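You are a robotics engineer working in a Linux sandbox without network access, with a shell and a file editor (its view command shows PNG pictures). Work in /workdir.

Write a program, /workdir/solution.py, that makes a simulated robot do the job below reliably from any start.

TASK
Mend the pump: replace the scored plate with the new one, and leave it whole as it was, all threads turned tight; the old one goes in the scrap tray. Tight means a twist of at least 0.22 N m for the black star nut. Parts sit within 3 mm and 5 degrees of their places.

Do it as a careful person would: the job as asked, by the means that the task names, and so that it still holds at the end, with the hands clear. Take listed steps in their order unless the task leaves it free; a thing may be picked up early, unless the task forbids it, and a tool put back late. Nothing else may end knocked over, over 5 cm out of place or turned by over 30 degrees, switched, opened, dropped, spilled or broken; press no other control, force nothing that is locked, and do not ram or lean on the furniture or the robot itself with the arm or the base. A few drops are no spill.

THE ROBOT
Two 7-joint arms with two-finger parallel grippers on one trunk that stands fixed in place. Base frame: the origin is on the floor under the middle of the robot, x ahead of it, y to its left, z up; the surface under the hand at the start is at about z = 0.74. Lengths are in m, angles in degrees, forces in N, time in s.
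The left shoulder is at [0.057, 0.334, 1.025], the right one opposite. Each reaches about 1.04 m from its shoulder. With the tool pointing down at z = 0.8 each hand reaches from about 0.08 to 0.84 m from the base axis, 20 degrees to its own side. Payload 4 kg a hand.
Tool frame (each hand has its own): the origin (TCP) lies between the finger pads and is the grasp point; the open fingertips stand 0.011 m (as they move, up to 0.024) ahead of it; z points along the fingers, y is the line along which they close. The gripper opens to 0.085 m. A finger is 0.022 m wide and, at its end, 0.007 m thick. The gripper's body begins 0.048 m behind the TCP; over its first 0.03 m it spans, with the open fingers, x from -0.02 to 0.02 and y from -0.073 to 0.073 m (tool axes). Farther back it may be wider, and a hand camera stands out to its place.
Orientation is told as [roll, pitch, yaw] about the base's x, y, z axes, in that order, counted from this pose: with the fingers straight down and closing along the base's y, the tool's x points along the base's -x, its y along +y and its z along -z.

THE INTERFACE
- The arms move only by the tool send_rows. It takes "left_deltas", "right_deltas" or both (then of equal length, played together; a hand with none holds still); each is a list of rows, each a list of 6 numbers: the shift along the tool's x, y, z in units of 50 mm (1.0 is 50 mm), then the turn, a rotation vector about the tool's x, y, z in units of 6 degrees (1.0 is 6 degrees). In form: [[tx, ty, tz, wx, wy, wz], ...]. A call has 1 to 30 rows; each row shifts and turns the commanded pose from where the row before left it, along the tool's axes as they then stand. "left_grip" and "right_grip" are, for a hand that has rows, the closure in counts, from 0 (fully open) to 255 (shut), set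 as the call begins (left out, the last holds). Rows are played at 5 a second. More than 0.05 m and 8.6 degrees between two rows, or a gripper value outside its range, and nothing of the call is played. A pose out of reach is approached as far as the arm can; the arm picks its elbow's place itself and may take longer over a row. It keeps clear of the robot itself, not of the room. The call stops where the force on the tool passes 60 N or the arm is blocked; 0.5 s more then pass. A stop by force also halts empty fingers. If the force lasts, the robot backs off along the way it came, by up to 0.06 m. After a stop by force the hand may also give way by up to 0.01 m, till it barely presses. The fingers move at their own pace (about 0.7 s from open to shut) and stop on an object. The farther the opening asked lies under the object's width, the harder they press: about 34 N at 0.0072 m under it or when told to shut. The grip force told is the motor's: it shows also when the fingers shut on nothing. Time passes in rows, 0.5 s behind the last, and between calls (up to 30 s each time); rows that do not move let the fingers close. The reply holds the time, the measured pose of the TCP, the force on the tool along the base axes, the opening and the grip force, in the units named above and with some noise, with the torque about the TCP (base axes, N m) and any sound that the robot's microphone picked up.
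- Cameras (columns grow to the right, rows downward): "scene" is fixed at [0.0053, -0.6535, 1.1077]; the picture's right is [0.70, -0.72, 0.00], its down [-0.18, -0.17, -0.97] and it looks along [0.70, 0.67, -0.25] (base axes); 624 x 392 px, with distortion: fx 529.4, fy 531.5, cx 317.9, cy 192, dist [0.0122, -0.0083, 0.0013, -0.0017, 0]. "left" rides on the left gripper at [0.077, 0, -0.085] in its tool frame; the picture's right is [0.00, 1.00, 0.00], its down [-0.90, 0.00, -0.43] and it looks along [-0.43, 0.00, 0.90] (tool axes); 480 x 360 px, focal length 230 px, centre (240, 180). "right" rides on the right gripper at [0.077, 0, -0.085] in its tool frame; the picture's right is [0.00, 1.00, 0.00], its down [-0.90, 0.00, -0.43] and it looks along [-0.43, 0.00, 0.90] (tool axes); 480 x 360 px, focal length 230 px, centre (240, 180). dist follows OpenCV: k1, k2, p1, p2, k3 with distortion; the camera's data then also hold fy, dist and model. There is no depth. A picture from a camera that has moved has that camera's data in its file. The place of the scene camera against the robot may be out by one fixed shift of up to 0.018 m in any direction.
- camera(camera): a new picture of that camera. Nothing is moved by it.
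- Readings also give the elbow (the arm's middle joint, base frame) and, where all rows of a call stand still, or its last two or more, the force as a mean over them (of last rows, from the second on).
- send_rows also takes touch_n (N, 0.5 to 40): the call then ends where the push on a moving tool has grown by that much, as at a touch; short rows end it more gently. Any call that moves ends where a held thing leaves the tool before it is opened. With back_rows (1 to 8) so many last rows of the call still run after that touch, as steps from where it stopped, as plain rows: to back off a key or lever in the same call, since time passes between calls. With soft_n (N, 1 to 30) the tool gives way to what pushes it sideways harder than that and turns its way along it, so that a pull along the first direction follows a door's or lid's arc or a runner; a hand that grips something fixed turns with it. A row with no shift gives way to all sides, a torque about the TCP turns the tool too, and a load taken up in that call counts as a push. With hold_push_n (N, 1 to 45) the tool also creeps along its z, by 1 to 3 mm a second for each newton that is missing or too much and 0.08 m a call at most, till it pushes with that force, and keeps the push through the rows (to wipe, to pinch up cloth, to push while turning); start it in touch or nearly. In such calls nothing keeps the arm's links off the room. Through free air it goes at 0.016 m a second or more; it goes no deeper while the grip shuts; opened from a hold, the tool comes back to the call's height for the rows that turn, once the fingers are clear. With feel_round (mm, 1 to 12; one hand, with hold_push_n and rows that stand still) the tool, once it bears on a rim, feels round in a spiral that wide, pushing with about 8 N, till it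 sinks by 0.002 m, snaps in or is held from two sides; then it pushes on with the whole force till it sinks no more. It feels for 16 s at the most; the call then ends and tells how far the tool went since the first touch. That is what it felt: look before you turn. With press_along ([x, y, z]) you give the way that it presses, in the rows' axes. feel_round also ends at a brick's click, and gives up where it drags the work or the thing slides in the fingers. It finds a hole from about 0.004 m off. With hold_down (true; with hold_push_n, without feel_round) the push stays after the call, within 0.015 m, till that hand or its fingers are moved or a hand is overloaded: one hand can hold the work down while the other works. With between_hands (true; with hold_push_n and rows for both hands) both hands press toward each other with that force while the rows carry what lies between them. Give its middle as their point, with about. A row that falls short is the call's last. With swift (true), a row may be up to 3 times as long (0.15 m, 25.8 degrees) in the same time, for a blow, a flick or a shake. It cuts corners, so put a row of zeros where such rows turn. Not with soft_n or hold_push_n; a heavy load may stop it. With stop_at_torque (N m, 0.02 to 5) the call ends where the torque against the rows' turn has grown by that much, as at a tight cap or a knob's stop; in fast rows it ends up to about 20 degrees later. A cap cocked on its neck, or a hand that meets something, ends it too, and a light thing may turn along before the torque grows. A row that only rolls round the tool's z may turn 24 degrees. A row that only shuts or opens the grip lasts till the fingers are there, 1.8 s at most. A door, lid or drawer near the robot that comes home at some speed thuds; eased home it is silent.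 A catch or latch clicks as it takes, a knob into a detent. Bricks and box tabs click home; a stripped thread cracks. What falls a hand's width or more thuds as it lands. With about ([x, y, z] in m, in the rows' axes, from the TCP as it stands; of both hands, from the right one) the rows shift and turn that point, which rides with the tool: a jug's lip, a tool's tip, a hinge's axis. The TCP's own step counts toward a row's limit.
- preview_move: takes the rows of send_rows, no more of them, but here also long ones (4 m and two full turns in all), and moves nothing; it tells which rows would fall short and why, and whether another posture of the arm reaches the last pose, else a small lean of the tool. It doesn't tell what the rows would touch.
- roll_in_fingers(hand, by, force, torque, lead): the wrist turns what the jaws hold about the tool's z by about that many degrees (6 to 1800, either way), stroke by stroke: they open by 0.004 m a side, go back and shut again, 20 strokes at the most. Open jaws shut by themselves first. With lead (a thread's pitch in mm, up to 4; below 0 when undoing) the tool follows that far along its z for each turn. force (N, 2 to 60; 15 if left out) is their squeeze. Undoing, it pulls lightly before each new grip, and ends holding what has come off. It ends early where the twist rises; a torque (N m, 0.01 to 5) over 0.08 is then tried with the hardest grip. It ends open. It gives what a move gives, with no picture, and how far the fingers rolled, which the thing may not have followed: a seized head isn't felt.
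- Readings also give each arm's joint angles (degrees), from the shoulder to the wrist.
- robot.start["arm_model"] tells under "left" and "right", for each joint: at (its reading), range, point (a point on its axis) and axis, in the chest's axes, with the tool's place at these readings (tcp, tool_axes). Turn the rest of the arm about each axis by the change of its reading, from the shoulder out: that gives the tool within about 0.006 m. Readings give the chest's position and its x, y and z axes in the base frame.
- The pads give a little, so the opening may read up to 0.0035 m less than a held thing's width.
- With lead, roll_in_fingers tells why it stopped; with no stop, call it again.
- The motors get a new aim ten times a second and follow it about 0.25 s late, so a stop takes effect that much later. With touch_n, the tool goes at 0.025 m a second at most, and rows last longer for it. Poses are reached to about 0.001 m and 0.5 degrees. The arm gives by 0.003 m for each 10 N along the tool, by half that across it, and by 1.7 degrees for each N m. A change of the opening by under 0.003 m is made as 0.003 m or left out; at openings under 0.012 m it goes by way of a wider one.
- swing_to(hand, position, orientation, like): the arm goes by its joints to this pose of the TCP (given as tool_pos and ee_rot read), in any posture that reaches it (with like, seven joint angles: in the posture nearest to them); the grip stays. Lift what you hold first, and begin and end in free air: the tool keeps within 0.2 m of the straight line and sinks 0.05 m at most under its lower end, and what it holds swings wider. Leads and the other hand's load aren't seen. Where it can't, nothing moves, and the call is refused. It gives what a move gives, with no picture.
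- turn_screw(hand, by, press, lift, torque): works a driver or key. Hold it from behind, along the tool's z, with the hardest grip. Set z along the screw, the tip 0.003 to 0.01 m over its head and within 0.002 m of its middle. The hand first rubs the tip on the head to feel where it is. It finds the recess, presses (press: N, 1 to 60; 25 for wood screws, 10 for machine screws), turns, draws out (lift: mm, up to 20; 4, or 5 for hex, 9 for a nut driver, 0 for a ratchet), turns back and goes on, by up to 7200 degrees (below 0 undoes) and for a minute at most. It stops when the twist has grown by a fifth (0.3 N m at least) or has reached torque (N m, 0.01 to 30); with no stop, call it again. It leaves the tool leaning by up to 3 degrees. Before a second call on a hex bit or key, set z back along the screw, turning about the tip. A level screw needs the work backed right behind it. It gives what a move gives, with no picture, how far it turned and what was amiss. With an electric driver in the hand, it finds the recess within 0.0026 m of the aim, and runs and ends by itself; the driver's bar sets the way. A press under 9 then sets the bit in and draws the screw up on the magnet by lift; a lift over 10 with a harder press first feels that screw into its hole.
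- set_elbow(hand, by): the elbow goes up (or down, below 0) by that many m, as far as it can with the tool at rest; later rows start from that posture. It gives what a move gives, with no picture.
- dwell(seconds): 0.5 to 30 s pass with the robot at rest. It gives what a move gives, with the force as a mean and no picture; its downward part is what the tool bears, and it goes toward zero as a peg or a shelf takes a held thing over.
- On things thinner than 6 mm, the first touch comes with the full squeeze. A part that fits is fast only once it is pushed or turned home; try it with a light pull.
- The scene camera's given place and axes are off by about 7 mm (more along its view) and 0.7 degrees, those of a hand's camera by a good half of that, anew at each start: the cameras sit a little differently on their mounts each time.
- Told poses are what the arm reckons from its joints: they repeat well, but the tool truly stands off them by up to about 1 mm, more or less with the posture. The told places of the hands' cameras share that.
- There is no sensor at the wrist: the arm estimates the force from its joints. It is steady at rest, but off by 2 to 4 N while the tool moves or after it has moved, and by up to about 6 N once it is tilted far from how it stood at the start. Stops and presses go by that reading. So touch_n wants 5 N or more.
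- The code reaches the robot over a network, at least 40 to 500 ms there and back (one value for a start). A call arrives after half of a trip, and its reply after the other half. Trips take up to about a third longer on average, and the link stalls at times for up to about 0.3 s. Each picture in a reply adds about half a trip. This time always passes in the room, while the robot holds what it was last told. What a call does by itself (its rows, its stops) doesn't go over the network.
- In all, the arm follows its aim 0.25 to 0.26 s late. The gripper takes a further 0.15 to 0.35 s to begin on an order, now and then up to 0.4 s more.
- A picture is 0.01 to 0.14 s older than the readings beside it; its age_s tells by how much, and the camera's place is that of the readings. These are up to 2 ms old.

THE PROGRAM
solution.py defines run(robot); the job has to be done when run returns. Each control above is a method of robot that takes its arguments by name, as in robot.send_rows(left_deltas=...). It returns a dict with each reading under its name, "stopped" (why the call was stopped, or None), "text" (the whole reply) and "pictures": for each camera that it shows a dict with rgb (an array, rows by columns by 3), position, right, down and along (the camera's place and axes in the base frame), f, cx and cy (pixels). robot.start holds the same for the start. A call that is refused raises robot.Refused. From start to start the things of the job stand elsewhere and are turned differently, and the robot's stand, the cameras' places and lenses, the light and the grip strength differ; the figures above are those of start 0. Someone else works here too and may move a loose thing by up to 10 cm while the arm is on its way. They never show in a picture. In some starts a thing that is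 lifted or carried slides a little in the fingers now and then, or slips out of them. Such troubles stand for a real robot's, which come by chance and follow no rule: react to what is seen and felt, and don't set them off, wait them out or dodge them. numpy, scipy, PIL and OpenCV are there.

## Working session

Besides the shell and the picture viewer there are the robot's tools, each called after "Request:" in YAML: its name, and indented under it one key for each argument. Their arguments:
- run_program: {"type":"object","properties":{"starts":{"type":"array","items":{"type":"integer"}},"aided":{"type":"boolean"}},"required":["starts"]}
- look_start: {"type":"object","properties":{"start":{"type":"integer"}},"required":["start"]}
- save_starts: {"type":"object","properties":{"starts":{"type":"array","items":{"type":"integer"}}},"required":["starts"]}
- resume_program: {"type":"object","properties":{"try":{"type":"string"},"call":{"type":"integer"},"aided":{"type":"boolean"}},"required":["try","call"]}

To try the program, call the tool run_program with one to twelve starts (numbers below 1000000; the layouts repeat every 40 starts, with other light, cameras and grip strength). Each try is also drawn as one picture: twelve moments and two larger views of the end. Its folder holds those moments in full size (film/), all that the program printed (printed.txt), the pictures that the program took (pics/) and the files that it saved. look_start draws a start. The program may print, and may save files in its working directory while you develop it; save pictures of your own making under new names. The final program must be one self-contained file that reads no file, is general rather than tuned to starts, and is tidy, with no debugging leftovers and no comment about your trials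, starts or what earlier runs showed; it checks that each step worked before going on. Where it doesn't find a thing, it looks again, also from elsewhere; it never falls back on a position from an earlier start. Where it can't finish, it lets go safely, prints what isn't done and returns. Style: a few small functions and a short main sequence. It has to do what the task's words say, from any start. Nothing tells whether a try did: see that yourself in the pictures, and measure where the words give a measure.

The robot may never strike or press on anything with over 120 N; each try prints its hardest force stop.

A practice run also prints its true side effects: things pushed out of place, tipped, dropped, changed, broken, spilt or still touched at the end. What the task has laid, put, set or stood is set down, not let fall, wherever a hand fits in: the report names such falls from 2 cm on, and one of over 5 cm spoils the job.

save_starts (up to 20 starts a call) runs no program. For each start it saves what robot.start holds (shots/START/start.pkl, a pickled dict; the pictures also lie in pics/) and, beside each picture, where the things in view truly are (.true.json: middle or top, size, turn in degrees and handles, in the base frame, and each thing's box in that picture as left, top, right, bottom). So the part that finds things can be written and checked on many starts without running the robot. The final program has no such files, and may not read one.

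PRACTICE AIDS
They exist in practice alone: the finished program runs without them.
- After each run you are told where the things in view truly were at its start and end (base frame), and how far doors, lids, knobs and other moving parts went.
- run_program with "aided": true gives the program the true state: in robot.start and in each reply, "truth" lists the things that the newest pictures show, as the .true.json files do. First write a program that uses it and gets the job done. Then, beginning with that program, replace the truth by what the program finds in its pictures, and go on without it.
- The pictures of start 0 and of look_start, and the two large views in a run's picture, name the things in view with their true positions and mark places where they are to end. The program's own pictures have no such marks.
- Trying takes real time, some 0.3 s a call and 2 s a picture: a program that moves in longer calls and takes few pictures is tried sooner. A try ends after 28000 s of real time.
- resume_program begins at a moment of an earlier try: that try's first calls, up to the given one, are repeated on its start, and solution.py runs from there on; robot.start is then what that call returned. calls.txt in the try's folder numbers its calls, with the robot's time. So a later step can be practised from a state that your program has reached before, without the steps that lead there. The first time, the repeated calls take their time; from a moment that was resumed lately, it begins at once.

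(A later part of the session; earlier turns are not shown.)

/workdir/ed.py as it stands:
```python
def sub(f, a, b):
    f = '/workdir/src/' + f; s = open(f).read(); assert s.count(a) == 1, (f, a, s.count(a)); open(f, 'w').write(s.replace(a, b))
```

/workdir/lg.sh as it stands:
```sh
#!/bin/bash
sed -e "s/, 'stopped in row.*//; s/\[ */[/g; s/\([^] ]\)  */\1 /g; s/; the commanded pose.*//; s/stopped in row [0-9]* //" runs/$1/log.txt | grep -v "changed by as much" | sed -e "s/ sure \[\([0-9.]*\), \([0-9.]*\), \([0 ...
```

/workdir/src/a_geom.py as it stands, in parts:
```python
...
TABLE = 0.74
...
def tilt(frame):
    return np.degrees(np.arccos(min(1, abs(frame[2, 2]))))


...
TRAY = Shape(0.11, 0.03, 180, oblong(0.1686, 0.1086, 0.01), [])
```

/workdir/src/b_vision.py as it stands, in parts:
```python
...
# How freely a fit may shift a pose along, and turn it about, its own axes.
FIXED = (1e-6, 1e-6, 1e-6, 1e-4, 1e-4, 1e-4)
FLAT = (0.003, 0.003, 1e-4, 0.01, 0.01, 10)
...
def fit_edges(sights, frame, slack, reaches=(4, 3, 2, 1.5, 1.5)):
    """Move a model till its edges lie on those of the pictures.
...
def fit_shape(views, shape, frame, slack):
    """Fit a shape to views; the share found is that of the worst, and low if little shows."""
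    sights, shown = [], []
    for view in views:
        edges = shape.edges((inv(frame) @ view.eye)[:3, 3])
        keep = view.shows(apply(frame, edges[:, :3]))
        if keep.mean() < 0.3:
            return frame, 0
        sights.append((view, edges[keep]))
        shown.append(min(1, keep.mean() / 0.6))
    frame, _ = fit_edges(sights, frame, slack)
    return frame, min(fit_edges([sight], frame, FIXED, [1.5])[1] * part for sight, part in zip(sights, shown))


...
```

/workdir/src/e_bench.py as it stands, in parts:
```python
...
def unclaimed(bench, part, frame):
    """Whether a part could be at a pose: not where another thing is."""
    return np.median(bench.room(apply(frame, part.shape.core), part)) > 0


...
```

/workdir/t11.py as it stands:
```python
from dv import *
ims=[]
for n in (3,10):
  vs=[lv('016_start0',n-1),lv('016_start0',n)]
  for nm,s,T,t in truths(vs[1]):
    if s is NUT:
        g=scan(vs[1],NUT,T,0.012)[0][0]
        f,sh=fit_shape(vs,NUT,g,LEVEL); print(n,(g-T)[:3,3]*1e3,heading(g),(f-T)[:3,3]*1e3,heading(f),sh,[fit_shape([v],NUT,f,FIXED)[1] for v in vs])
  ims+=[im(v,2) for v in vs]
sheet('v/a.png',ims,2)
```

View /workdir/v/a.png

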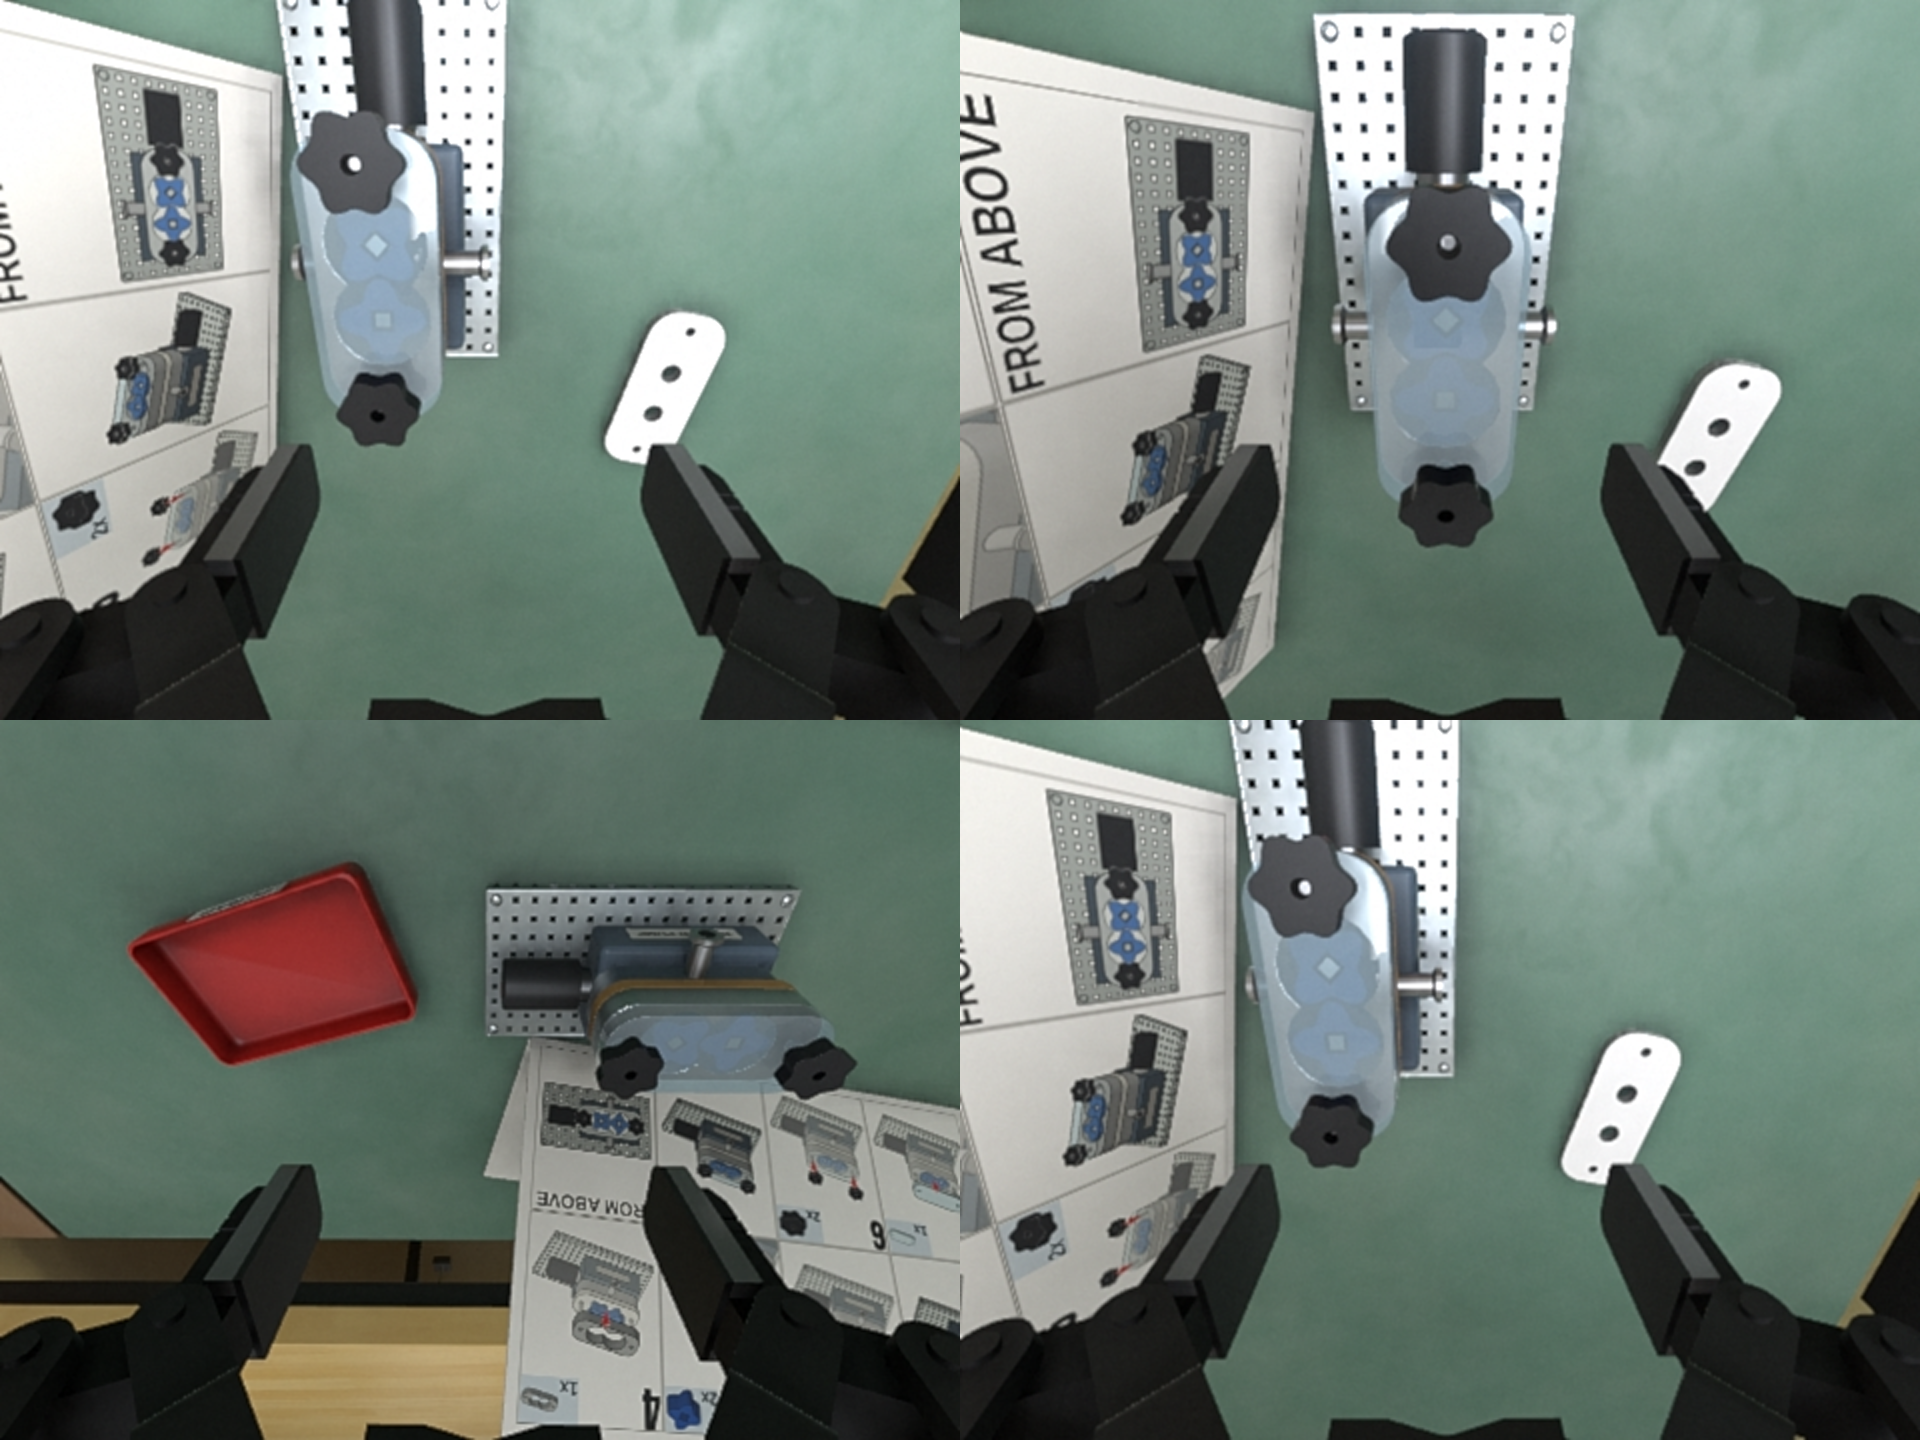

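```bash
cd /workdir && python3 - <<'E'
from ed import sub
sub('b_vision.py','FIXED = (1e-6, 1e-6, 1e-6, 1e-4, 1e-4, 1e-4)','NUDGE = (0.001, 0.001, 1e-6, 1e-4, 1e-4, 1e-4)')
sub('b_vision.py','fit_edges([sight], frame, FIXED, [1.5])[1]','fit_edges([sight], frame, NUDGE, (2, 1.5))[1]')
sub('e_bench.py','''    """Whether a part could be at a pose: not where another thing is."""
    return np.median''','''    """Whether a part could be at a pose: not where another thing is, and the tray only on the table."""
    if part is bench.tray and (tilt(frame) > 4 or abs(frame[2, 3] - TABLE - TRAY.height) > 0.008):
        return False
    return np.median''')
E
sed -i 's/FIXED/NUDGE/' t11.py; ./build.sh dev.py; python3 t11.py; grep -n FIXED src/*.py; cat ev2.py | head -40; cat t8.py | head -50
```

```text
3 [0. 1. 0.] -55.71428571428571 [ 0.12  1.83 -0.35] -59.83818156199754 0.8965517 [np.float32(0.8965517), np.float32(0.9111111)]
3 [0. 0. 0.] -55.71428571428571 [ 0.25  0.73 -2.04] -59.57986137182322 0.8028169 [np.float32(0.7916667), np.float32(0.8955224)]
10 [0. 2. 0.] -64.28571428571428 [ 0.45  1.63 -0.5 ] -60.42139907341658 0.89475894 [np.float32(0.9101124), np.float32(0.89350384)]
10 [-1.  1.  0.] -55.71428571428571 [ 0.11  1.07 -0.17] -59.789069917095375 0.7763158 [np.float32(0.8988764), np.float32(0.7948718)]
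# close-look accuracy on saved pairs
from dv import *
import re,collections
NAME={'new plate':'new plate','scored plate':'scored plate','rotor housing':'steel rotor housing','clear cover':'clear pump cover','rotor':'blue rotor','star nut':'black star nut'}
def pairs():
    for d in sorted(glob.glob('runs/012_start*')):
        run=d[5:];seen=collections.Counter()
        for l in open(d+'/log.txt'):
            m=re.search(r'> fit (.*) v\[(\d+)(?:, (\d+))?\] sure(\S+) \S+ \S+ \[(.*?)\] y(\S+)',l)
            if not m or m.group(1) not in NAME: continue
            vs=[lv(run,int(n)) for n in m.group(2,3) if n]
            held=vs[0].d['part']==m.group(1)
            if len(vs)==1 and not held: continue
            at=np.array(m.group(5).split(),float)/1e3
            c=[(s,T,t) for k,s,T,t in truths(vs[-1]) if k==NAME[m.group(1)] and norm(T[:3,3]-at)<.012 and t['tilt']<3]
            if not c: continue
            kind=m.group(1)+(' held' if held else ' pump' if at[2]>.8 else ' table')
            seen[kind]+=1
            if seen[kind]<=2: yield run,kind,vs,c[0][0],c[0][1]
if __name__=='__main__':
    R=collections.defaultdict(list)
    for run,kind,vs,s,T in pairs():
        held='held' in kind
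        g=min((T@pose(yaw=a) for a in np.arange(0,360,s.period)),key=lambda f:abs(wrap(heading(f)-heading(vs[-1].tool@DOWN))))
        if s is NUT: g=pose(T[:3,3],heading(scan(vs[-1],s,g,0.004)[0]))
        f,sh=fit_shape(vs,s,g@pose((.001,.0005,0)),(0.003,0.003,0.001,0.2,3,5) if held else FREE)
        e=(vs[-1].tool@DOWN)[:3,:3].T@(f-T)[:3,3]*1e3
        R[kind].append([*e,tilt(f),sh,warmth(vs[-1],s,f)])
    for k in sorted(R):
        a=np.array(R[k]);print('%-20s n%2d'%(k,len(a)),'mean',a[:,:3].mean(0),'sd',a[:,:3].std(0),'tilt %.1f/%.1f'%(a[:,3].mean(),a[:,3].max()),'sh %.2f/%.2f'%(a[:,4].mean(),a[:,4].min()),'w %.2f..%.2f'%(a[:,5].min(),a[:,5].max()))
from dv import *
import re
NAME={'new plate':PLATE,'scored plate':PLATE,'rotor housing':HOUSING,'clear cover':COVER,'rotor':ROTOR,'star nut':NUT}
def cases():
  for l in open('drops.txt'):
    m=re.match(r'(\d+) (.*) r (\d+) rel \[(.*)\] yaw (\S+) tilt (\S+) v (\d+)',l)
    if not m: continue
    s,n=m.group(1,2);rel=np.array(m.group(4).split(),float)/1e3;T=int(m.group(6));T=min(T,180-T)
    if T<4 and rel[2]<.012: continue
    vs=[lv(f'014_start{s}',int(m.group(7))+i) for i in range(4)]
    c=rel+[*vs[0].tool[:2,3],TABLE]
    ts=[t for v in vs for t in v.d['truth'] if 'centre' in t and norm(np.array(t['centre'])-c)<.006 and n.split()[-1] in t['name']]
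    if not ts or abs(rel[:2]).max()>.2: continue
    if T<4 and n!='star nut' and abs(rel[:2]).max()<.02: continue
    yield s,n,NAME[n],vs,np.array(ts[0]['centre']),T,int(m.group(7))
def planes(place,shape,eye,extent,low,high):
    for slope in (0,15,30,45,65,90):
        for turn in np.linspace(0,360,1+int(18*np.sin(np.radians(slope))),endpoint=False):
            lean=pose((*place,(low+high)/2),turn,slope)
            span=extent*np.sin(np.radians(slope))+(high-low)/2*np.cos(np.radians(slope))
            for off in np.arange(-span,span+1e-3,0.012):
                plane=lean@pose((0,0,off))
                e=(inv(plane)@eye)[:3,3]
                if e[2]>0.25*norm(e): yield plane
def locate(views,shape,place,extent,low,high):
    ex=max(extent,(high-low)/2)
    g=[scan(views[-1],shape,p,ex)[0] for p in planes(place,shape,views[-1].eye,extent,low,high)]
    g=sorted(g,key=lambda a:-a[1])[:30]
    out=[]
    for f,_ in g:
        for vv in (views[-1:],views,views): f,sh=fit_shape(vv,shape,f,(.003,.003,.006,10,10,10))
        out.append((f,sh))
    return max(out,key=lambda a:a[1])
if __name__=='__main__':
  rng=np.random.default_rng(0);ims=[]
  for s,n,shape,vs,c,T,k in cases():
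    vs=sorted([v for v in vs if v.shows(c[None])[0]],key=lambda v:-norm(v.eye[:2,3]-c[:2]))[-2:]
    if len(vs)<2: continue
    t=time.time();near=c[2]>.8
    f,sh=locate(vs,shape,c[:2]+rng.uniform(-.015,.015,2),.03,.8 if near else .75,.89 if near else .79)
    mid=apply(f,(0,0,-shape.height/2))
    print(s,k,n,'T',T,'-> t%.0f sh%.2f err%.1f w%.2f %.0fs'%(tilt(f),sh,norm(mid-c)*1e3,warmth(vs[-1],shape,f) if sh else 0,time.time()-t),flush=True)
    u=vs[-1].project(c).astype(int);i=np.pad(draw(vs[-1],shape,f,im(vs[-1],2),2),((100,100),(100,100),(0,0)))[2*u[1]:2*u[1]+200,2*u[0]:2*u[0]+200].copy();cv2.putText(i,f'{s} {k}',(2,12),0,.45,(255,255,0));ims.append(i)
  sheet('v/a.png',ims,9)
```

Request:
run_program:
  starts: [0,3,4,11,13,14,21,23,30,31,15,16]
  aided: true

```text
start 0: the program ran to its end; ended at 1634 s after 507 calls; force stops 0; side effects: none; picture: runs/017_start0/film.png
truly, at the start (base frame, m): new plate middle [0.512, 0.179, 0.745], turned 77.0 degrees; blue rotor middle [0.69, 0.087, 0.834], turned -90.0 degrees; blue rotor middle [0.69, 0.053, 0.834], turned -45.0 degrees; steel rotor housing middle [0.69, 0.07, 0.834], turned -90.0 degrees; clear pump cover middle [0.69, 0.07, 0.849], turned -90.0 degrees; black star nut middle [0.69, 0.12, 0.863], turned -90.0 degrees; black star nut middle [0.69, 0.02, 0.863], turned -90.0 degrees; scored plate middle [0.69, 0.07, 0.82], turned -90.0 degrees; pump scrap top [0.692, -0.203, 0.744], turned -73.0 degrees; scrap tray middle [0.692, -0.203, 0.755], turned -73.0 degrees
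truly, at the end (base frame, m): new plate middle [0.69, 0.07, 0.82], turned 90.0 degrees; blue rotor middle [0.69, 0.088, 0.834], turned -90.0 degrees; blue rotor middle [0.691, 0.053, 0.834], turned -45.0 degrees; steel rotor housing middle [0.69, 0.071, 0.834], turned -90.0 degrees; clear pump cover middle [0.689, 0.07, 0.849], turned -90.0 degrees; black star nut middle [0.69, 0.12, 0.863], turned -5.0 degrees; black star nut middle [0.69, 0.02, 0.863], turned 57.0 degrees; scored plate middle [0.691, -0.204, 0.749], turned -73.0 degrees; scrap tray middle [0.692, -0.203, 0.755], turned -73.0 degrees
The pump is mended.

start 3: the program ran to its end; ended at 1547 s after 470 calls; force stops 0; side effects: none; picture: runs/017_start3/film.png
truly, at the start (base frame, m): new plate middle [0.679, 0.206, 0.745], turned -175.0 degrees; blue rotor middle [0.69, 0.087, 0.834], turned -90.0 degrees; blue rotor middle [0.69, 0.053, 0.834], turned -45.0 degrees; steel rotor housing middle [0.69, 0.07, 0.834], turned -90.0 degrees; clear pump cover middle [0.69, 0.07, 0.849], turned -90.0 degrees; black star nut middle [0.69, 0.12, 0.863], turned -90.0 degrees; black star nut middle [0.69, 0.02, 0.863], turned -90.0 degrees; scored plate middle [0.69, 0.07, 0.82], turned -90.0 degrees; pump scrap top [0.693, -0.204, 0.744], turned -59.0 degrees
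truly, at the end (base frame, m): new plate middle [0.69, 0.069, 0.82], turned -90.0 degrees; blue rotor middle [0.69, 0.087, 0.834], turned -90.0 degrees; blue rotor middle [0.689, 0.053, 0.834], turned -45.0 degrees; steel rotor housing middle [0.691, 0.07, 0.834], turned -90.0 degrees; clear pump cover middle [0.69, 0.07, 0.849], turned -90.0 degrees; black star nut middle [0.69, 0.12, 0.863], turned 53.0 degrees; black star nut middle [0.69, 0.02, 0.863], turned 53.0 degrees; scored plate middle [0.695, -0.208, 0.749], turned -59.0 degrees; pump scrap top [0.693, -0.204, 0.744], turned -59.0 degrees; scrap tray middle [0.693, -0.204, 0.755], turned -59.0 degrees
The pump is mended.

start 4: the program ran to its end; ended at 643 s after 124 calls; force stops 0; side effects: none; picture: runs/017_start4/film.png
truly, at the start (base frame, m): new plate middle [0.638, 0.167, 0.745], turned -67.0 degrees; blue rotor middle [0.69, -0.013, 0.834], turned -90.0 degrees; blue rotor middle [0.69, -0.047, 0.834], turned -45.0 degrees; steel rotor housing middle [0.69, -0.03, 0.834], turned -90.0 degrees; clear pump cover middle [0.69, -0.03, 0.849], turned -90.0 degrees; black star nut middle [0.69, 0.02, 0.863], turned -90.0 degrees; black star nut middle [0.69, -0.08, 0.863], turned -90.0 degrees; scored plate middle [0.69, -0.03, 0.82], turned -90.0 degrees; pump scrap top [0.634, -0.307, 0.744], turned -110.0 degrees; scrap tray middle [0.634, -0.307, 0.755], turned -110.0 degrees
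truly, at the end (base frame, m): new plate middle [0.638, 0.167, 0.745], turned -67.0 degrees; blue rotor middle [0.69, -0.013, 0.834], turned -90.0 degrees; blue rotor middle [0.69, -0.047, 0.834], turned -45.0 degrees; steel rotor housing middle [0.69, -0.03, 0.834], turned -90.0 degrees; clear pump cover middle [0.69, -0.03, 0.849], turned -90.0 degrees; black star nut middle [0.481, 0.111, 0.748], turned 121.0 degrees; black star nut middle [0.48, -0.169, 0.748], turned -121.0 degrees; scored plate middle [0.69, -0.03, 0.82], turned -90.0 degrees; pump scrap top [0.634, -0.307, 0.744], turned -110.0 degrees; scrap tray middle [0.634, -0.307, 0.755], turned -110.0 degrees
Not done: the left hand could not get where it had to.
The left hand is not clear: the left hand could not get where it had to.

start 11: the program ran to its end; ended at 1427 s after 464 calls; force stops 0; side effects: none; picture: runs/017_start11/film.png
truly, at the start (base frame, m): new plate middle [0.644, 0.202, 0.745], turned -160.0 degrees; blue rotor middle [0.64, 0.037, 0.834], turned -90.0 degrees; blue rotor middle [0.64, 0.003, 0.834], turned -45.0 degrees; steel rotor housing middle [0.64, 0.02, 0.834], turned -90.0 degrees; clear pump cover middle [0.64, 0.02, 0.849], turned -90.0 degrees; black star nut middle [0.64, 0.07, 0.863], turned -90.0 degrees; black star nut middle [0.64, -0.03, 0.863], turned -90.0 degrees; scored plate middle [0.64, 0.02, 0.82], turned -90.0 degrees; pump scrap top [0.793, -0.243, 0.744], turned -99.0 degrees; scrap tray middle [0.793, -0.243, 0.755], turned -99.0 degrees
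truly, at the end (base frame, m): new plate middle [0.64, 0.021, 0.82], turned -90.0 degrees; blue rotor middle [0.64, 0.038, 0.834], turned -90.0 degrees; blue rotor middle [0.64, 0.003, 0.834], turned -45.0 degrees; steel rotor housing middle [0.639, 0.021, 0.834], turned -90.0 degrees; clear pump cover middle [0.64, 0.021, 0.849], turned -90.0 degrees; black star nut middle [0.64, 0.07, 0.863], turned 55.0 degrees; black star nut middle [0.64, -0.03, 0.863], turned 53.0 degrees; scored plate middle [0.794, -0.245, 0.749], turned -99.0 degrees; pump scrap top [0.793, -0.243, 0.744], turned -99.0 degrees
The pump is mended.

start 13: the program ran to its end; ended at 630 s after 124 calls; force stops 0; side effects: none; picture: runs/017_start13/film.png
truly, at the start (base frame, m): new plate middle [0.719, 0.177, 0.745], turned -42.0 degrees; blue rotor middle [0.69, -0.013, 0.834], turned -90.0 degrees; blue rotor middle [0.69, -0.047, 0.834], turned -45.0 degrees; steel rotor housing middle [0.69, -0.03, 0.834], turned -90.0 degrees; clear pump cover middle [0.69, -0.03, 0.849], turned -90.0 degrees; black star nut middle [0.69, 0.02, 0.863], turned -90.0 degrees; black star nut middle [0.69, -0.08, 0.863], turned -90.0 degrees; scored plate middle [0.69, -0.03, 0.82], turned -90.0 degrees; pump scrap top [0.66, -0.294, 0.744], turned -59.0 degrees; scrap tray middle [0.66, -0.294, 0.755], turned -59.0 degrees
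truly, at the end (base frame, m): new plate middle [0.719, 0.177, 0.745], turned -42.0 degrees; black star nut middle [0.481, 0.109, 0.748], turned 120.0 degrees; black star nut middle [0.481, -0.172, 0.748], turned -121.0 degrees; pump scrap top [0.66, -0.294, 0.744], turned -59.0 degrees; scrap tray middle [0.66, -0.294, 0.755], turned -59.0 degrees
Not done: the left hand could not get where it had to.
The left hand is not clear: the left hand could not get where it had to.

start 14: the program ran to its end; ended at 1782 s after 499 calls; force stops 0; side effects: none; picture: runs/017_start14/film.png
truly, at the start (base frame, m): new plate middle [0.722, 0.091, 0.745], turned -13.0 degrees; blue rotor middle [0.69, -0.013, 0.834], turned -90.0 degrees; blue rotor middle [0.69, -0.047, 0.834], turned -45.0 degrees; steel rotor housing middle [0.69, -0.03, 0.834], turned -90.0 degrees; clear pump cover middle [0.69, -0.03, 0.849], turned -90.0 degrees; black star nut middle [0.69, 0.02, 0.863], turned -90.0 degrees; black star nut middle [0.69, -0.08, 0.863], turned -90.0 degrees; scored plate middle [0.69, -0.03, 0.82], turned -90.0 degrees; pump scrap top [0.724, -0.312, 0.744], turned -68.0 degrees; scrap tray middle [0.724, -0.312, 0.755], turned -68.0 degrees
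truly, at the end (base frame, m): new plate middle [0.69, -0.03, 0.82], turned 90.0 degrees; blue rotor middle [0.69, -0.013, 0.834], turned -90.0 degrees; blue rotor middle [0.69, -0.047, 0.834], turned -45.0 degrees; steel rotor housing middle [0.69, -0.029, 0.834], turned -90.0 degrees; clear pump cover middle [0.691, -0.03, 0.849], turned -90.0 degrees; black star nut middle [0.69, 0.02, 0.863], turned 54.0 degrees; black star nut middle [0.69, -0.08, 0.863], turned -132.0 degrees; scored plate middle [0.725, -0.313, 0.749], turned -68.0 degrees; pump scrap top [0.724, -0.312, 0.744], turned -68.0 degrees; scrap tray middle [0.724, -0.312, 0.755], turned -68.0 degrees
The pump is mended.

start 21: the program ran to its end; ended at 1511 s after 485 calls; force stops 0; side effects: none; picture: runs/017_start21/film.png
truly, at the start (base frame, m): new plate middle [0.632, 0.386, 0.745], turned -60.0 degrees; blue rotor middle [0.69, 0.137, 0.834], turned -90.0 degrees; blue rotor middle [0.69, 0.103, 0.834], turned -45.0 degrees; steel rotor housing middle [0.69, 0.12, 0.834], turned -90.0 degrees; clear pump cover middle [0.69, 0.12, 0.849], turned -90.0 degrees; black star nut middle [0.69, 0.17, 0.863], turned -90.0 degrees; black star nut middle [0.69, 0.07, 0.863], turned -90.0 degrees; scored plate middle [0.69, 0.12, 0.82], turned -90.0 degrees; pump scrap top [0.757, -0.125, 0.744], turned -89.0 degrees
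truly, at the end (base frame, m): new plate middle [0.69, 0.12, 0.82], turned -90.0 degrees; blue rotor middle [0.69, 0.138, 0.834], turned -90.0 degrees; blue rotor middle [0.69, 0.104, 0.834], turned -45.0 degrees; steel rotor housing middle [0.691, 0.12, 0.834], turned -90.0 degrees; clear pump cover middle [0.69, 0.121, 0.849], turned -90.0 degrees; black star nut middle [0.69, 0.17, 0.863], turned 54.0 degrees; black star nut middle [0.69, 0.07, 0.863], turned 52.0 degrees; scored plate middle [0.757, -0.126, 0.749], turned -89.0 degrees; pump scrap top [0.757, -0.125, 0.744], turned -89.0 degrees
The pump is mended.

start 23: the program ran to its end; ended at 630 s after 125 calls; force stops 0; side effects: none; picture: runs/017_start23/film.png
truly, at the start (base frame, m): new plate middle [0.645, 0.247, 0.745], turned 170.0 degrees; blue rotor middle [0.69, -0.013, 0.834], turned -90.0 degrees; blue rotor middle [0.69, -0.047, 0.834], turned -45.0 degrees; steel rotor housing middle [0.69, -0.03, 0.834], turned -90.0 degrees; clear pump cover middle [0.69, -0.03, 0.849], turned -90.0 degrees; black star nut middle [0.69, 0.02, 0.863], turned -90.0 degrees; black star nut middle [0.69, -0.08, 0.863], turned -90.0 degrees; scored plate middle [0.69, -0.03, 0.82], turned -90.0 degrees; pump scrap top [0.761, -0.296, 0.744], turned -70.0 degrees; scrap tray middle [0.761, -0.296, 0.755], turned -70.0 degrees
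truly, at the end (base frame, m): new plate middle [0.645, 0.247, 0.745], turned 170.0 degrees; blue rotor middle [0.69, -0.013, 0.834], turned -90.0 degrees; blue rotor middle [0.69, -0.047, 0.834], turned -45.0 degrees; steel rotor housing middle [0.69, -0.03, 0.834], turned -90.0 degrees; clear pump cover middle [0.69, -0.03, 0.849], turned -90.0 degrees; black star nut middle [0.48, 0.11, 0.748], turned 121.0 degrees; black star nut middle [0.48, -0.17, 0.748], turned -121.0 degrees; scored plate middle [0.69, -0.03, 0.82], turned -90.0 degrees; pump scrap top [0.761, -0.296, 0.744], turned -70.0 degrees; scrap tray middle [0.761, -0.296, 0.755], turned -70.0 degrees
Not done: the left hand could not get where it had to.
The left hand is not clear: the left hand could not get where it had to.

start 30: the program ran to its end; ended at 1478 s after 466 calls; force stops 0; side effects: none; picture: runs/017_start30/film.png
truly, at the start (base frame, m): new plate middle [0.614, 0.177, 0.745], turned -165.0 degrees; blue rotor middle [0.69, -0.063, 0.834], turned -90.0 degrees; blue rotor middle [0.69, -0.097, 0.834], turned -45.0 degrees; steel rotor housing middle [0.69, -0.08, 0.834], turned -90.0 degrees; clear pump cover middle [0.69, -0.08, 0.849], turned -90.0 degrees; black star nut middle [0.69, -0.03, 0.863], turned -90.0 degrees; black star nut middle [0.69, -0.13, 0.863], turned -90.0 degrees; scored plate middle [0.69, -0.08, 0.82], turned -90.0 degrees; pump scrap top [0.673, -0.364, 0.744], turned -83.0 degrees; scrap tray middle [0.673, -0.364, 0.755], turned -83.0 degrees
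truly, at the end (base frame, m): new plate middle [0.69, -0.079, 0.82], turned -90.0 degrees; blue rotor middle [0.69, -0.063, 0.834], turned -90.0 degrees; blue rotor middle [0.69, -0.097, 0.834], turned -44.0 degrees; steel rotor housing middle [0.691, -0.08, 0.834], turned -90.0 degrees; clear pump cover middle [0.69, -0.08, 0.849], turned -90.0 degrees; black star nut middle [0.69, -0.03, 0.863], turned -126.0 degrees; black star nut middle [0.69, -0.13, 0.863], turned -130.0 degrees; scored plate middle [0.675, -0.364, 0.749], turned -83.0 degrees; pump scrap top [0.673, -0.364, 0.744], turned -83.0 degrees; scrap tray middle [0.673, -0.364, 0.755], turned -83.0 degrees
The pump is mended.

start 31: the program ran to its end; ended at 1515 s after 490 calls; force stops 0; side effects: none; picture: runs/017_start31/film.png
truly, at the start (base frame, m): new plate middle [0.589, 0.165, 0.745], turned -68.0 degrees; blue rotor middle [0.69, 0.187, 0.834], turned -90.0 degrees; blue rotor middle [0.69, 0.153, 0.834], turned -45.0 degrees; steel rotor housing middle [0.69, 0.17, 0.834], turned -90.0 degrees; clear pump cover middle [0.69, 0.17, 0.849], turned -90.0 degrees; black star nut middle [0.69, 0.22, 0.863], turned -90.0 degrees; black star nut middle [0.69, 0.12, 0.863], turned -90.0 degrees; scored plate middle [0.69, 0.17, 0.82], turned -90.0 degrees; pump scrap top [0.696, -0.129, 0.744], turned -89.0 degrees; scrap tray middle [0.696, -0.129, 0.755], turned -89.0 degrees
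truly, at the end (base frame, m): new plate middle [0.69, 0.17, 0.82], turned -90.0 degrees; blue rotor middle [0.69, 0.187, 0.834], turned -90.0 degrees; blue rotor middle [0.69, 0.153, 0.834], turned -45.0 degrees; steel rotor housing middle [0.69, 0.17, 0.834], turned -90.0 degrees; clear pump cover middle [0.69, 0.17, 0.849], turned -90.0 degrees; black star nut middle [0.69, 0.22, 0.863], turned 58.0 degrees; black star nut middle [0.69, 0.12, 0.863], turned 54.0 degrees; scored plate middle [0.695, -0.13, 0.749], turned -90.0 degrees; pump scrap top [0.696, -0.129, 0.744], turned -89.0 degrees; scrap tray middle [0.696, -0.129, 0.755], turned -89.0 degrees
The pump is mended.

start 15: the program ran to its end; ended at 1500 s after 495 calls; force stops 0; side effects: none; picture: runs/017_start15/film.png
truly, at the start (base frame, m): new plate middle [0.768, 0.236, 0.745], turned -66.0 degrees; blue rotor middle [0.69, 0.087, 0.834], turned -90.0 degrees; blue rotor middle [0.69, 0.053, 0.834], turned -45.0 degrees; steel rotor housing middle [0.69, 0.07, 0.834], turned -90.0 degrees; clear pump cover middle [0.69, 0.07, 0.849], turned -90.0 degrees; black star nut middle [0.69, 0.12, 0.863], turned -90.0 degrees; black star nut middle [0.69, 0.02, 0.863], turned -90.0 degrees; scored plate middle [0.69, 0.07, 0.82], turned -90.0 degrees; pump scrap top [0.643, -0.21, 0.744], turned -101.0 degrees; scrap tray middle [0.643, -0.21, 0.755], turned -101.0 degrees
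truly, at the end (base frame, m): new plate middle [0.691, 0.07, 0.82], turned -90.0 degrees; blue rotor middle [0.69, 0.087, 0.834], turned -90.0 degrees; blue rotor middle [0.69, 0.053, 0.834], turned -45.0 degrees; steel rotor housing middle [0.69, 0.07, 0.834], turned -90.0 degrees; clear pump cover middle [0.69, 0.07, 0.849], turned -89.0 degrees; black star nut middle [0.69, 0.12, 0.863], turned 57.0 degrees; black star nut middle [0.69, 0.02, 0.863], turned 52.0 degrees; scored plate middle [0.64, -0.211, 0.749], turned -101.0 degrees; pump scrap top [0.643, -0.21, 0.744], turned -101.0 degrees; scrap tray middle [0.643, -0.21, 0.755], turned -101.0 degrees
The pump is mended.

start 16: the program ran to its end; ended at 1661 s after 529 calls; force stops 0; side effects: none; picture: runs/017_start16/film.png
truly, at the start (base frame, m): new plate middle [0.644, 0.113, 0.745], turned 37.0 degrees; blue rotor middle [0.64, -0.013, 0.834], turned -90.0 degrees; blue rotor middle [0.64, -0.047, 0.834], turned -45.0 degrees; steel rotor housing middle [0.64, -0.03, 0.834], turned -90.0 degrees; clear pump cover middle [0.64, -0.03, 0.849], turned -90.0 degrees; black star nut middle [0.64, 0.02, 0.863], turned -90.0 degrees; black star nut middle [0.64, -0.08, 0.863], turned -90.0 degrees; scored plate middle [0.64, -0.03, 0.82], turned -90.0 degrees; pump scrap top [0.579, -0.315, 0.744], turned -74.0 degrees; scrap tray middle [0.579, -0.315, 0.755], turned -74.0 degrees
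truly, at the end (base frame, m): new plate middle [0.64, -0.029, 0.82], turned 90.0 degrees; blue rotor middle [0.64, -0.013, 0.834], turned -90.0 degrees; blue rotor middle [0.639, -0.047, 0.834], turned -45.0 degrees; steel rotor housing middle [0.641, -0.03, 0.834], turned -90.0 degrees; clear pump cover middle [0.64, -0.029, 0.849], turned -90.0 degrees; black star nut middle [0.64, 0.02, 0.863], turned 53.0 degrees; black star nut middle [0.64, -0.08, 0.863], turned -127.0 degrees; scored plate middle [0.581, -0.316, 0.749], turned -74.0 degrees; pump scrap top [0.579, -0.315, 0.744], turned -74.0 degrees; scrap tray middle [0.579, -0.315, 0.755], turned -74.0 degrees
The pump is mended.
```

```bash
cd /workdir; ./lg.sh 017_start4 220 | tail -14; for s in 0 3 11 14 21 30 31 15 16; do echo "== $s"; ./lg.sh 017_start$s 190 | grep "False\|!!\|drag\|inspect\|turn_over\|unwind\|FORCE\|\* send\|None None\|TILT" ; done
```

```text
[627 c114]    * send_rows {} {'stopped': '(left hand): the arm was blocked (forearm on something outside)
[628 c115]  !! travel Failed('the left hand could not get where it had to')
[628 c115] PRINT Not done: the left hand could not get where it had to.
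[630 c116]   ** FORCE STOP 5
[630 c116]   * send_rows {} {'stopped': '(left hand): the arm was blocked (upper arm on something outside)
[634 c118]   ** FORCE STOP 6
[634 c118]   * send_rows {} {'stopped': '(left hand): the arm was blocked (forearm on something outside)
[637 c120]   ** FORCE STOP 7
[637 c120]   * send_rows {} {'stopped': '(left hand): the arm was blocked (upper arm on something outside)
[640 c122]   ** FORCE STOP 8
[640 c122]   * send_rows {} {'stopped': '(left hand): the arm was blocked (upper arm on something outside)
[641 c123] !! travel Failed('the left hand could not get where it had to')
[641 c123] PRINT The left hand is not clear: the left hand could not get where it had to.
[643 c124] END
== 0
[76 c47]  > look left new plate False v7 [512.5 182.1 750. ] y78.0 t0.0 s0.06,0.07 err[72.5 -30.9 0. ]
[384 c99]    * send_rows {} {'stopped': '(left hand): the held thing left the tool
[384 c99]  !! travel Lost('it slipped out of the fingers')
[648 c132]    * send_rows {} {'stopped': '(left hand): the held thing left the tool
[648 c132]  !! travel Lost('it slipped out of the fingers')
[937 c309]    * send_rows {'hold_push_n': 10, 'feel_round': 2.5} {'stopped': '(left hand): it sank and bears again, or is held from two sides
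[987 c340]    * send_rows {'hold_push_n': 10, 'feel_round': 2.5} {'stopped': '(left hand): it sank and bears again, or is held from two sides
[1039 c371]    * send_rows {'hold_push_n': 10, 'feel_round': 2.5} {'stopped': '(left hand): it sank and bears again, or is held from two sides
[1143 c432]    * send_rows {'hold_push_n': 10, 'feel_round': 2.5} {'stopped': '(left hand): it sank and bears again, or is held from two sides
== 3
[856 c272]    * send_rows {'hold_push_n': 10, 'feel_round': 2.5} {'stopped': '(left hand): it sank and bears again, or is held from two sides
[986 c363]    * send_rows {'hold_push_n': 10, 'feel_round': 2.5} {'stopped': '(left hand): it sank and bears again, or is held from two sides
[1034 c394]    * send_rows {'hold_push_n': 10, 'feel_round': 2.5} {'stopped': '(left hand): it sank and bears again, or is held from two sides
[1093 c425]    * send_rows {'hold_push_n': 10, 'feel_round': 2.5} {'the left tool went since the first touch': [0.0001, 0.0001, -0.0015]}
== 11
[871 c326]  > look left rotor housing False v53 [350. 39. 758.] y90.0 t0.0 s0.11,0.12 err[41. -47. 0.]
[871 c326]  !! fetch Lost('it is not where it was')
== 14
[907 c245]     * send_rows {} {'stopped': '(left hand): the held thing left the tool
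[907 c245]   !! pick Lost('it slipped out of the fingers')
[1083 c330]    * send_rows {'hold_push_n': 10, 'feel_round': 2.5} {'the right tool went since the first touch': [0.001, 0.0006, -0.0002]}
[1193 c391]    * send_rows {'hold_push_n': 10, 'feel_round': 2.5} {'stopped': '(right hand): it sank and bears again, or is held from two sides
[1252 c422]    * send_rows {'hold_push_n': 10, 'feel_round': 2.5} {'stopped': '(right hand): it sank and bears again, or is held from two sides
[1566 c486]    * send_rows {'hold_push_n': 10, 'feel_round': 2.5} {'the left tool went since the first touch': [0.0, -0.0001, -0.0012]}
== 21
[982 c376]  > look left clear cover False v61 [478.8 121. 752. ] y89.8 t0.0 s0.06,0.05 err[-45.2 -61. 0. ]
[982 c376]  !! fetch Lost('it is not where it was')
[1034 c410]    * send_rows {'hold_push_n': 10, 'feel_round': 2.5} {'stopped': '(left hand): it sank and bears again, or is held from two sides
== 30
[850 c270]    * send_rows {'hold_push_n': 10, 'feel_round': 2.5} {'stopped': '(right hand): it sank and bears again, or is held from two sides
[973 c361]    * send_rows {'hold_push_n': 10, 'feel_round': 2.5} {'stopped': '(right hand): it sank and bears again, or is held from two sides
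== 31
[858 c293]    * send_rows {'hold_push_n': 10, 'feel_round': 2.5} {'stopped': '(left hand): it sank and bears again, or is held from two sides
[994 c384]    * send_rows {'hold_push_n': 10, 'feel_round': 2.5} {'the left tool went since the first touch': [-0.0002, -0.0006, -0.002]}
[1038 c415]    * send_rows {'hold_push_n': 10, 'feel_round': 2.5} {'stopped': '(left hand): it sank and bears again, or is held from two sides
== 15
[604 c121]    * send_rows {} {'stopped': '(left hand): the held thing left the tool
[604 c121]  !! travel Lost('it slipped out of the fingers')
[830 c279]    * send_rows {'hold_push_n': 10, 'feel_round': 2.5} {'stopped': '(left hand): it sank and bears again, or is held from two sides
[1026 c420]    * send_rows {'hold_push_n': 10, 'feel_round': 2.5} {'the left tool went since the first touch': [-0.0008, -0.0002, -0.0006]}
== 16
[915 c295]  > look left rotor False v48 [410.1 211.5 757. ] y89.9 t0.0 s0.0,0.0 err[-29.9 57.5 -0.5]
[915 c295]  !! fetch Lost('it is not where it was')
[1016 c360]    * send_rows {'hold_push_n': 10, 'feel_round': 2.5} {'stopped': '(left hand): it sank and bears again, or is held from two sides
[1337 c448]    * send_rows {} {'stopped': '(left hand): the held thing left the tool
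[1337 c448]  !! travel Lost('it slipped out of the fingers')
[1382 c479]    * send_rows {} {'stopped': '(left hand): the held thing left the tool
[1382 c479]  !! travel Lost('it slipped out of the fingers')
```

```bash
cd /workdir && tail -42 runs/017_start4/log.txt | head -24 | cut -c1-260; tail -22 runs/017_start4/calls.txt | cut -c1-200; ls runs/017_start4/film
```

```text
[248 c69]     * roll_in_fingers {'hand': 'right', 'by': -1800, 'lead': -1, 'force': 30} {'fingers rolled': -720.0, 'strokes': 5}
[322 c70]     * roll_in_fingers {'hand': 'right', 'by': -1800, 'lead': -1, 'force': 30} {'fingers rolled': -720.0, 'strokes': 5}
[342 c71]     * roll_in_fingers {'hand': 'right', 'by': -1800, 'lead': -1, 'force': 30} {'stopped': 'it has come off its thread and is still held', 'fingers rolled': -180.0, 'strokes': 2}
[345 c74]  > pick gap 32.0
[351 c77]  > look_in_hand v12 [1.45, 1.49] gap 32.0 [-0.4 -0.1 -8.8] y-5.5 t0.1
[354 c78]    * send_rows {'touch_n': 6} {'stopped': "stopped in row 9 (right hand): the force on the tool changed by as much as was asked; the commanded pose now lies on the row's line, as far along as the tool got", 'stopped in row 9 (right hand)': "the force
[354 c78]  > lower above -0.0 off [0.2 0.3] yaw -0.8 F [ 0.1 -0.9  0.7]
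[356 c80]  > park [ 480.9 -170.4  805.1] y94.7 t0.1
[356 c80] handle star nut left None
[370 c88]  > look left star nut True v14 [690.2  20.5 870.9] y0.1 t0.0 inv0 sure [1.79, 1.88, 1.79, 1.79, 1.77, 1.88, 1.79, 1.79] err[ 0.2  0.5 -0.1]
[370 c88]  pick left grip [0.  0.  9.2] y60 open 46
[440 c93]     * roll_in_fingers {'hand': 'left', 'by': -1800, 'lead': -1, 'force': 30} {'fingers rolled': -790.0, 'strokes': 5}
[514 c94]     * roll_in_fingers {'hand': 'left', 'by': -1800, 'lead': -1, 'force': 30} {'fingers rolled': -720.0, 'strokes': 5}
[584 c95]     * roll_in_fingers {'hand': 'left', 'by': -1800, 'lead': -1, 'force': 30} {'stopped': 'it has come off its thread and is still held', 'fingers rolled': -720.0, 'strokes': 5}
[599 c99]  > pick gap 32.5
[600 c100]    * set_elbow {'hand': 'left', 'by': 0.3} {}
[606 c103]  > look_in_hand v15 [1.44, 1.45] gap 32.5 [-1.5  0.1 -9.3] y4.3 t0.4
[609 c104]    * send_rows {'touch_n': 6} {'stopped': "stopped in row 9 (left hand): the force on the tool changed by as much as was asked; the commanded pose now lies on the row's line, as far along as the tool got", 'stopped in row 9 (left hand)': "the force 
[609 c104]  > lower above 2.0 off [ 0.5 -0.3] yaw 0.8 F [-1.   0.9  1.3]
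[612 c106]  > park [480.7 110.7 807.2] y-93.5 t0.4
[612 c106] handle clear cover right None
[617 c108]    ** FORCE STOP 1
[617 c108]    * send_rows {} {'stopped': 'stopped in row 11 (left hand): the arm was blocked (forearm on something outside); the commanded pose is now the measured one', 'stopped in row 11 (left hand)': 'the arm was blocked (forearm on something outside); the 
[620 c110]    ** FORCE STOP 2
103 606.5 s camera
104 609.2 s send_rows
105 610.3 s send_rows
106 611.8 s send_rows
107 613.3 s send_rows
108 616.9 s send_rows
109 618.4 s send_rows
110 620.5 s send_rows
111 622.0 s send_rows
112 624.0 s send_rows
113 625.5 s send_rows
114 626.8 s send_rows
115 628.3 s send_rows
116 629.9 s send_rows
117 631.4 s send_rows
118 633.5 s send_rows
119 635.0 s send_rows
120 637.1 s send_rows
121 638.6 s send_rows
122 639.9 s send_rows
123 641.4 s send_rows
124 642.7 s send_rows
00_0s.png
01_11s.png
02_32s.png
03_46s.png
04_66s.png
05_77s.png
06_95s.png
07_107s.png
08_322s.png
09_360s.png
10_584s.png
11_643s.png
```

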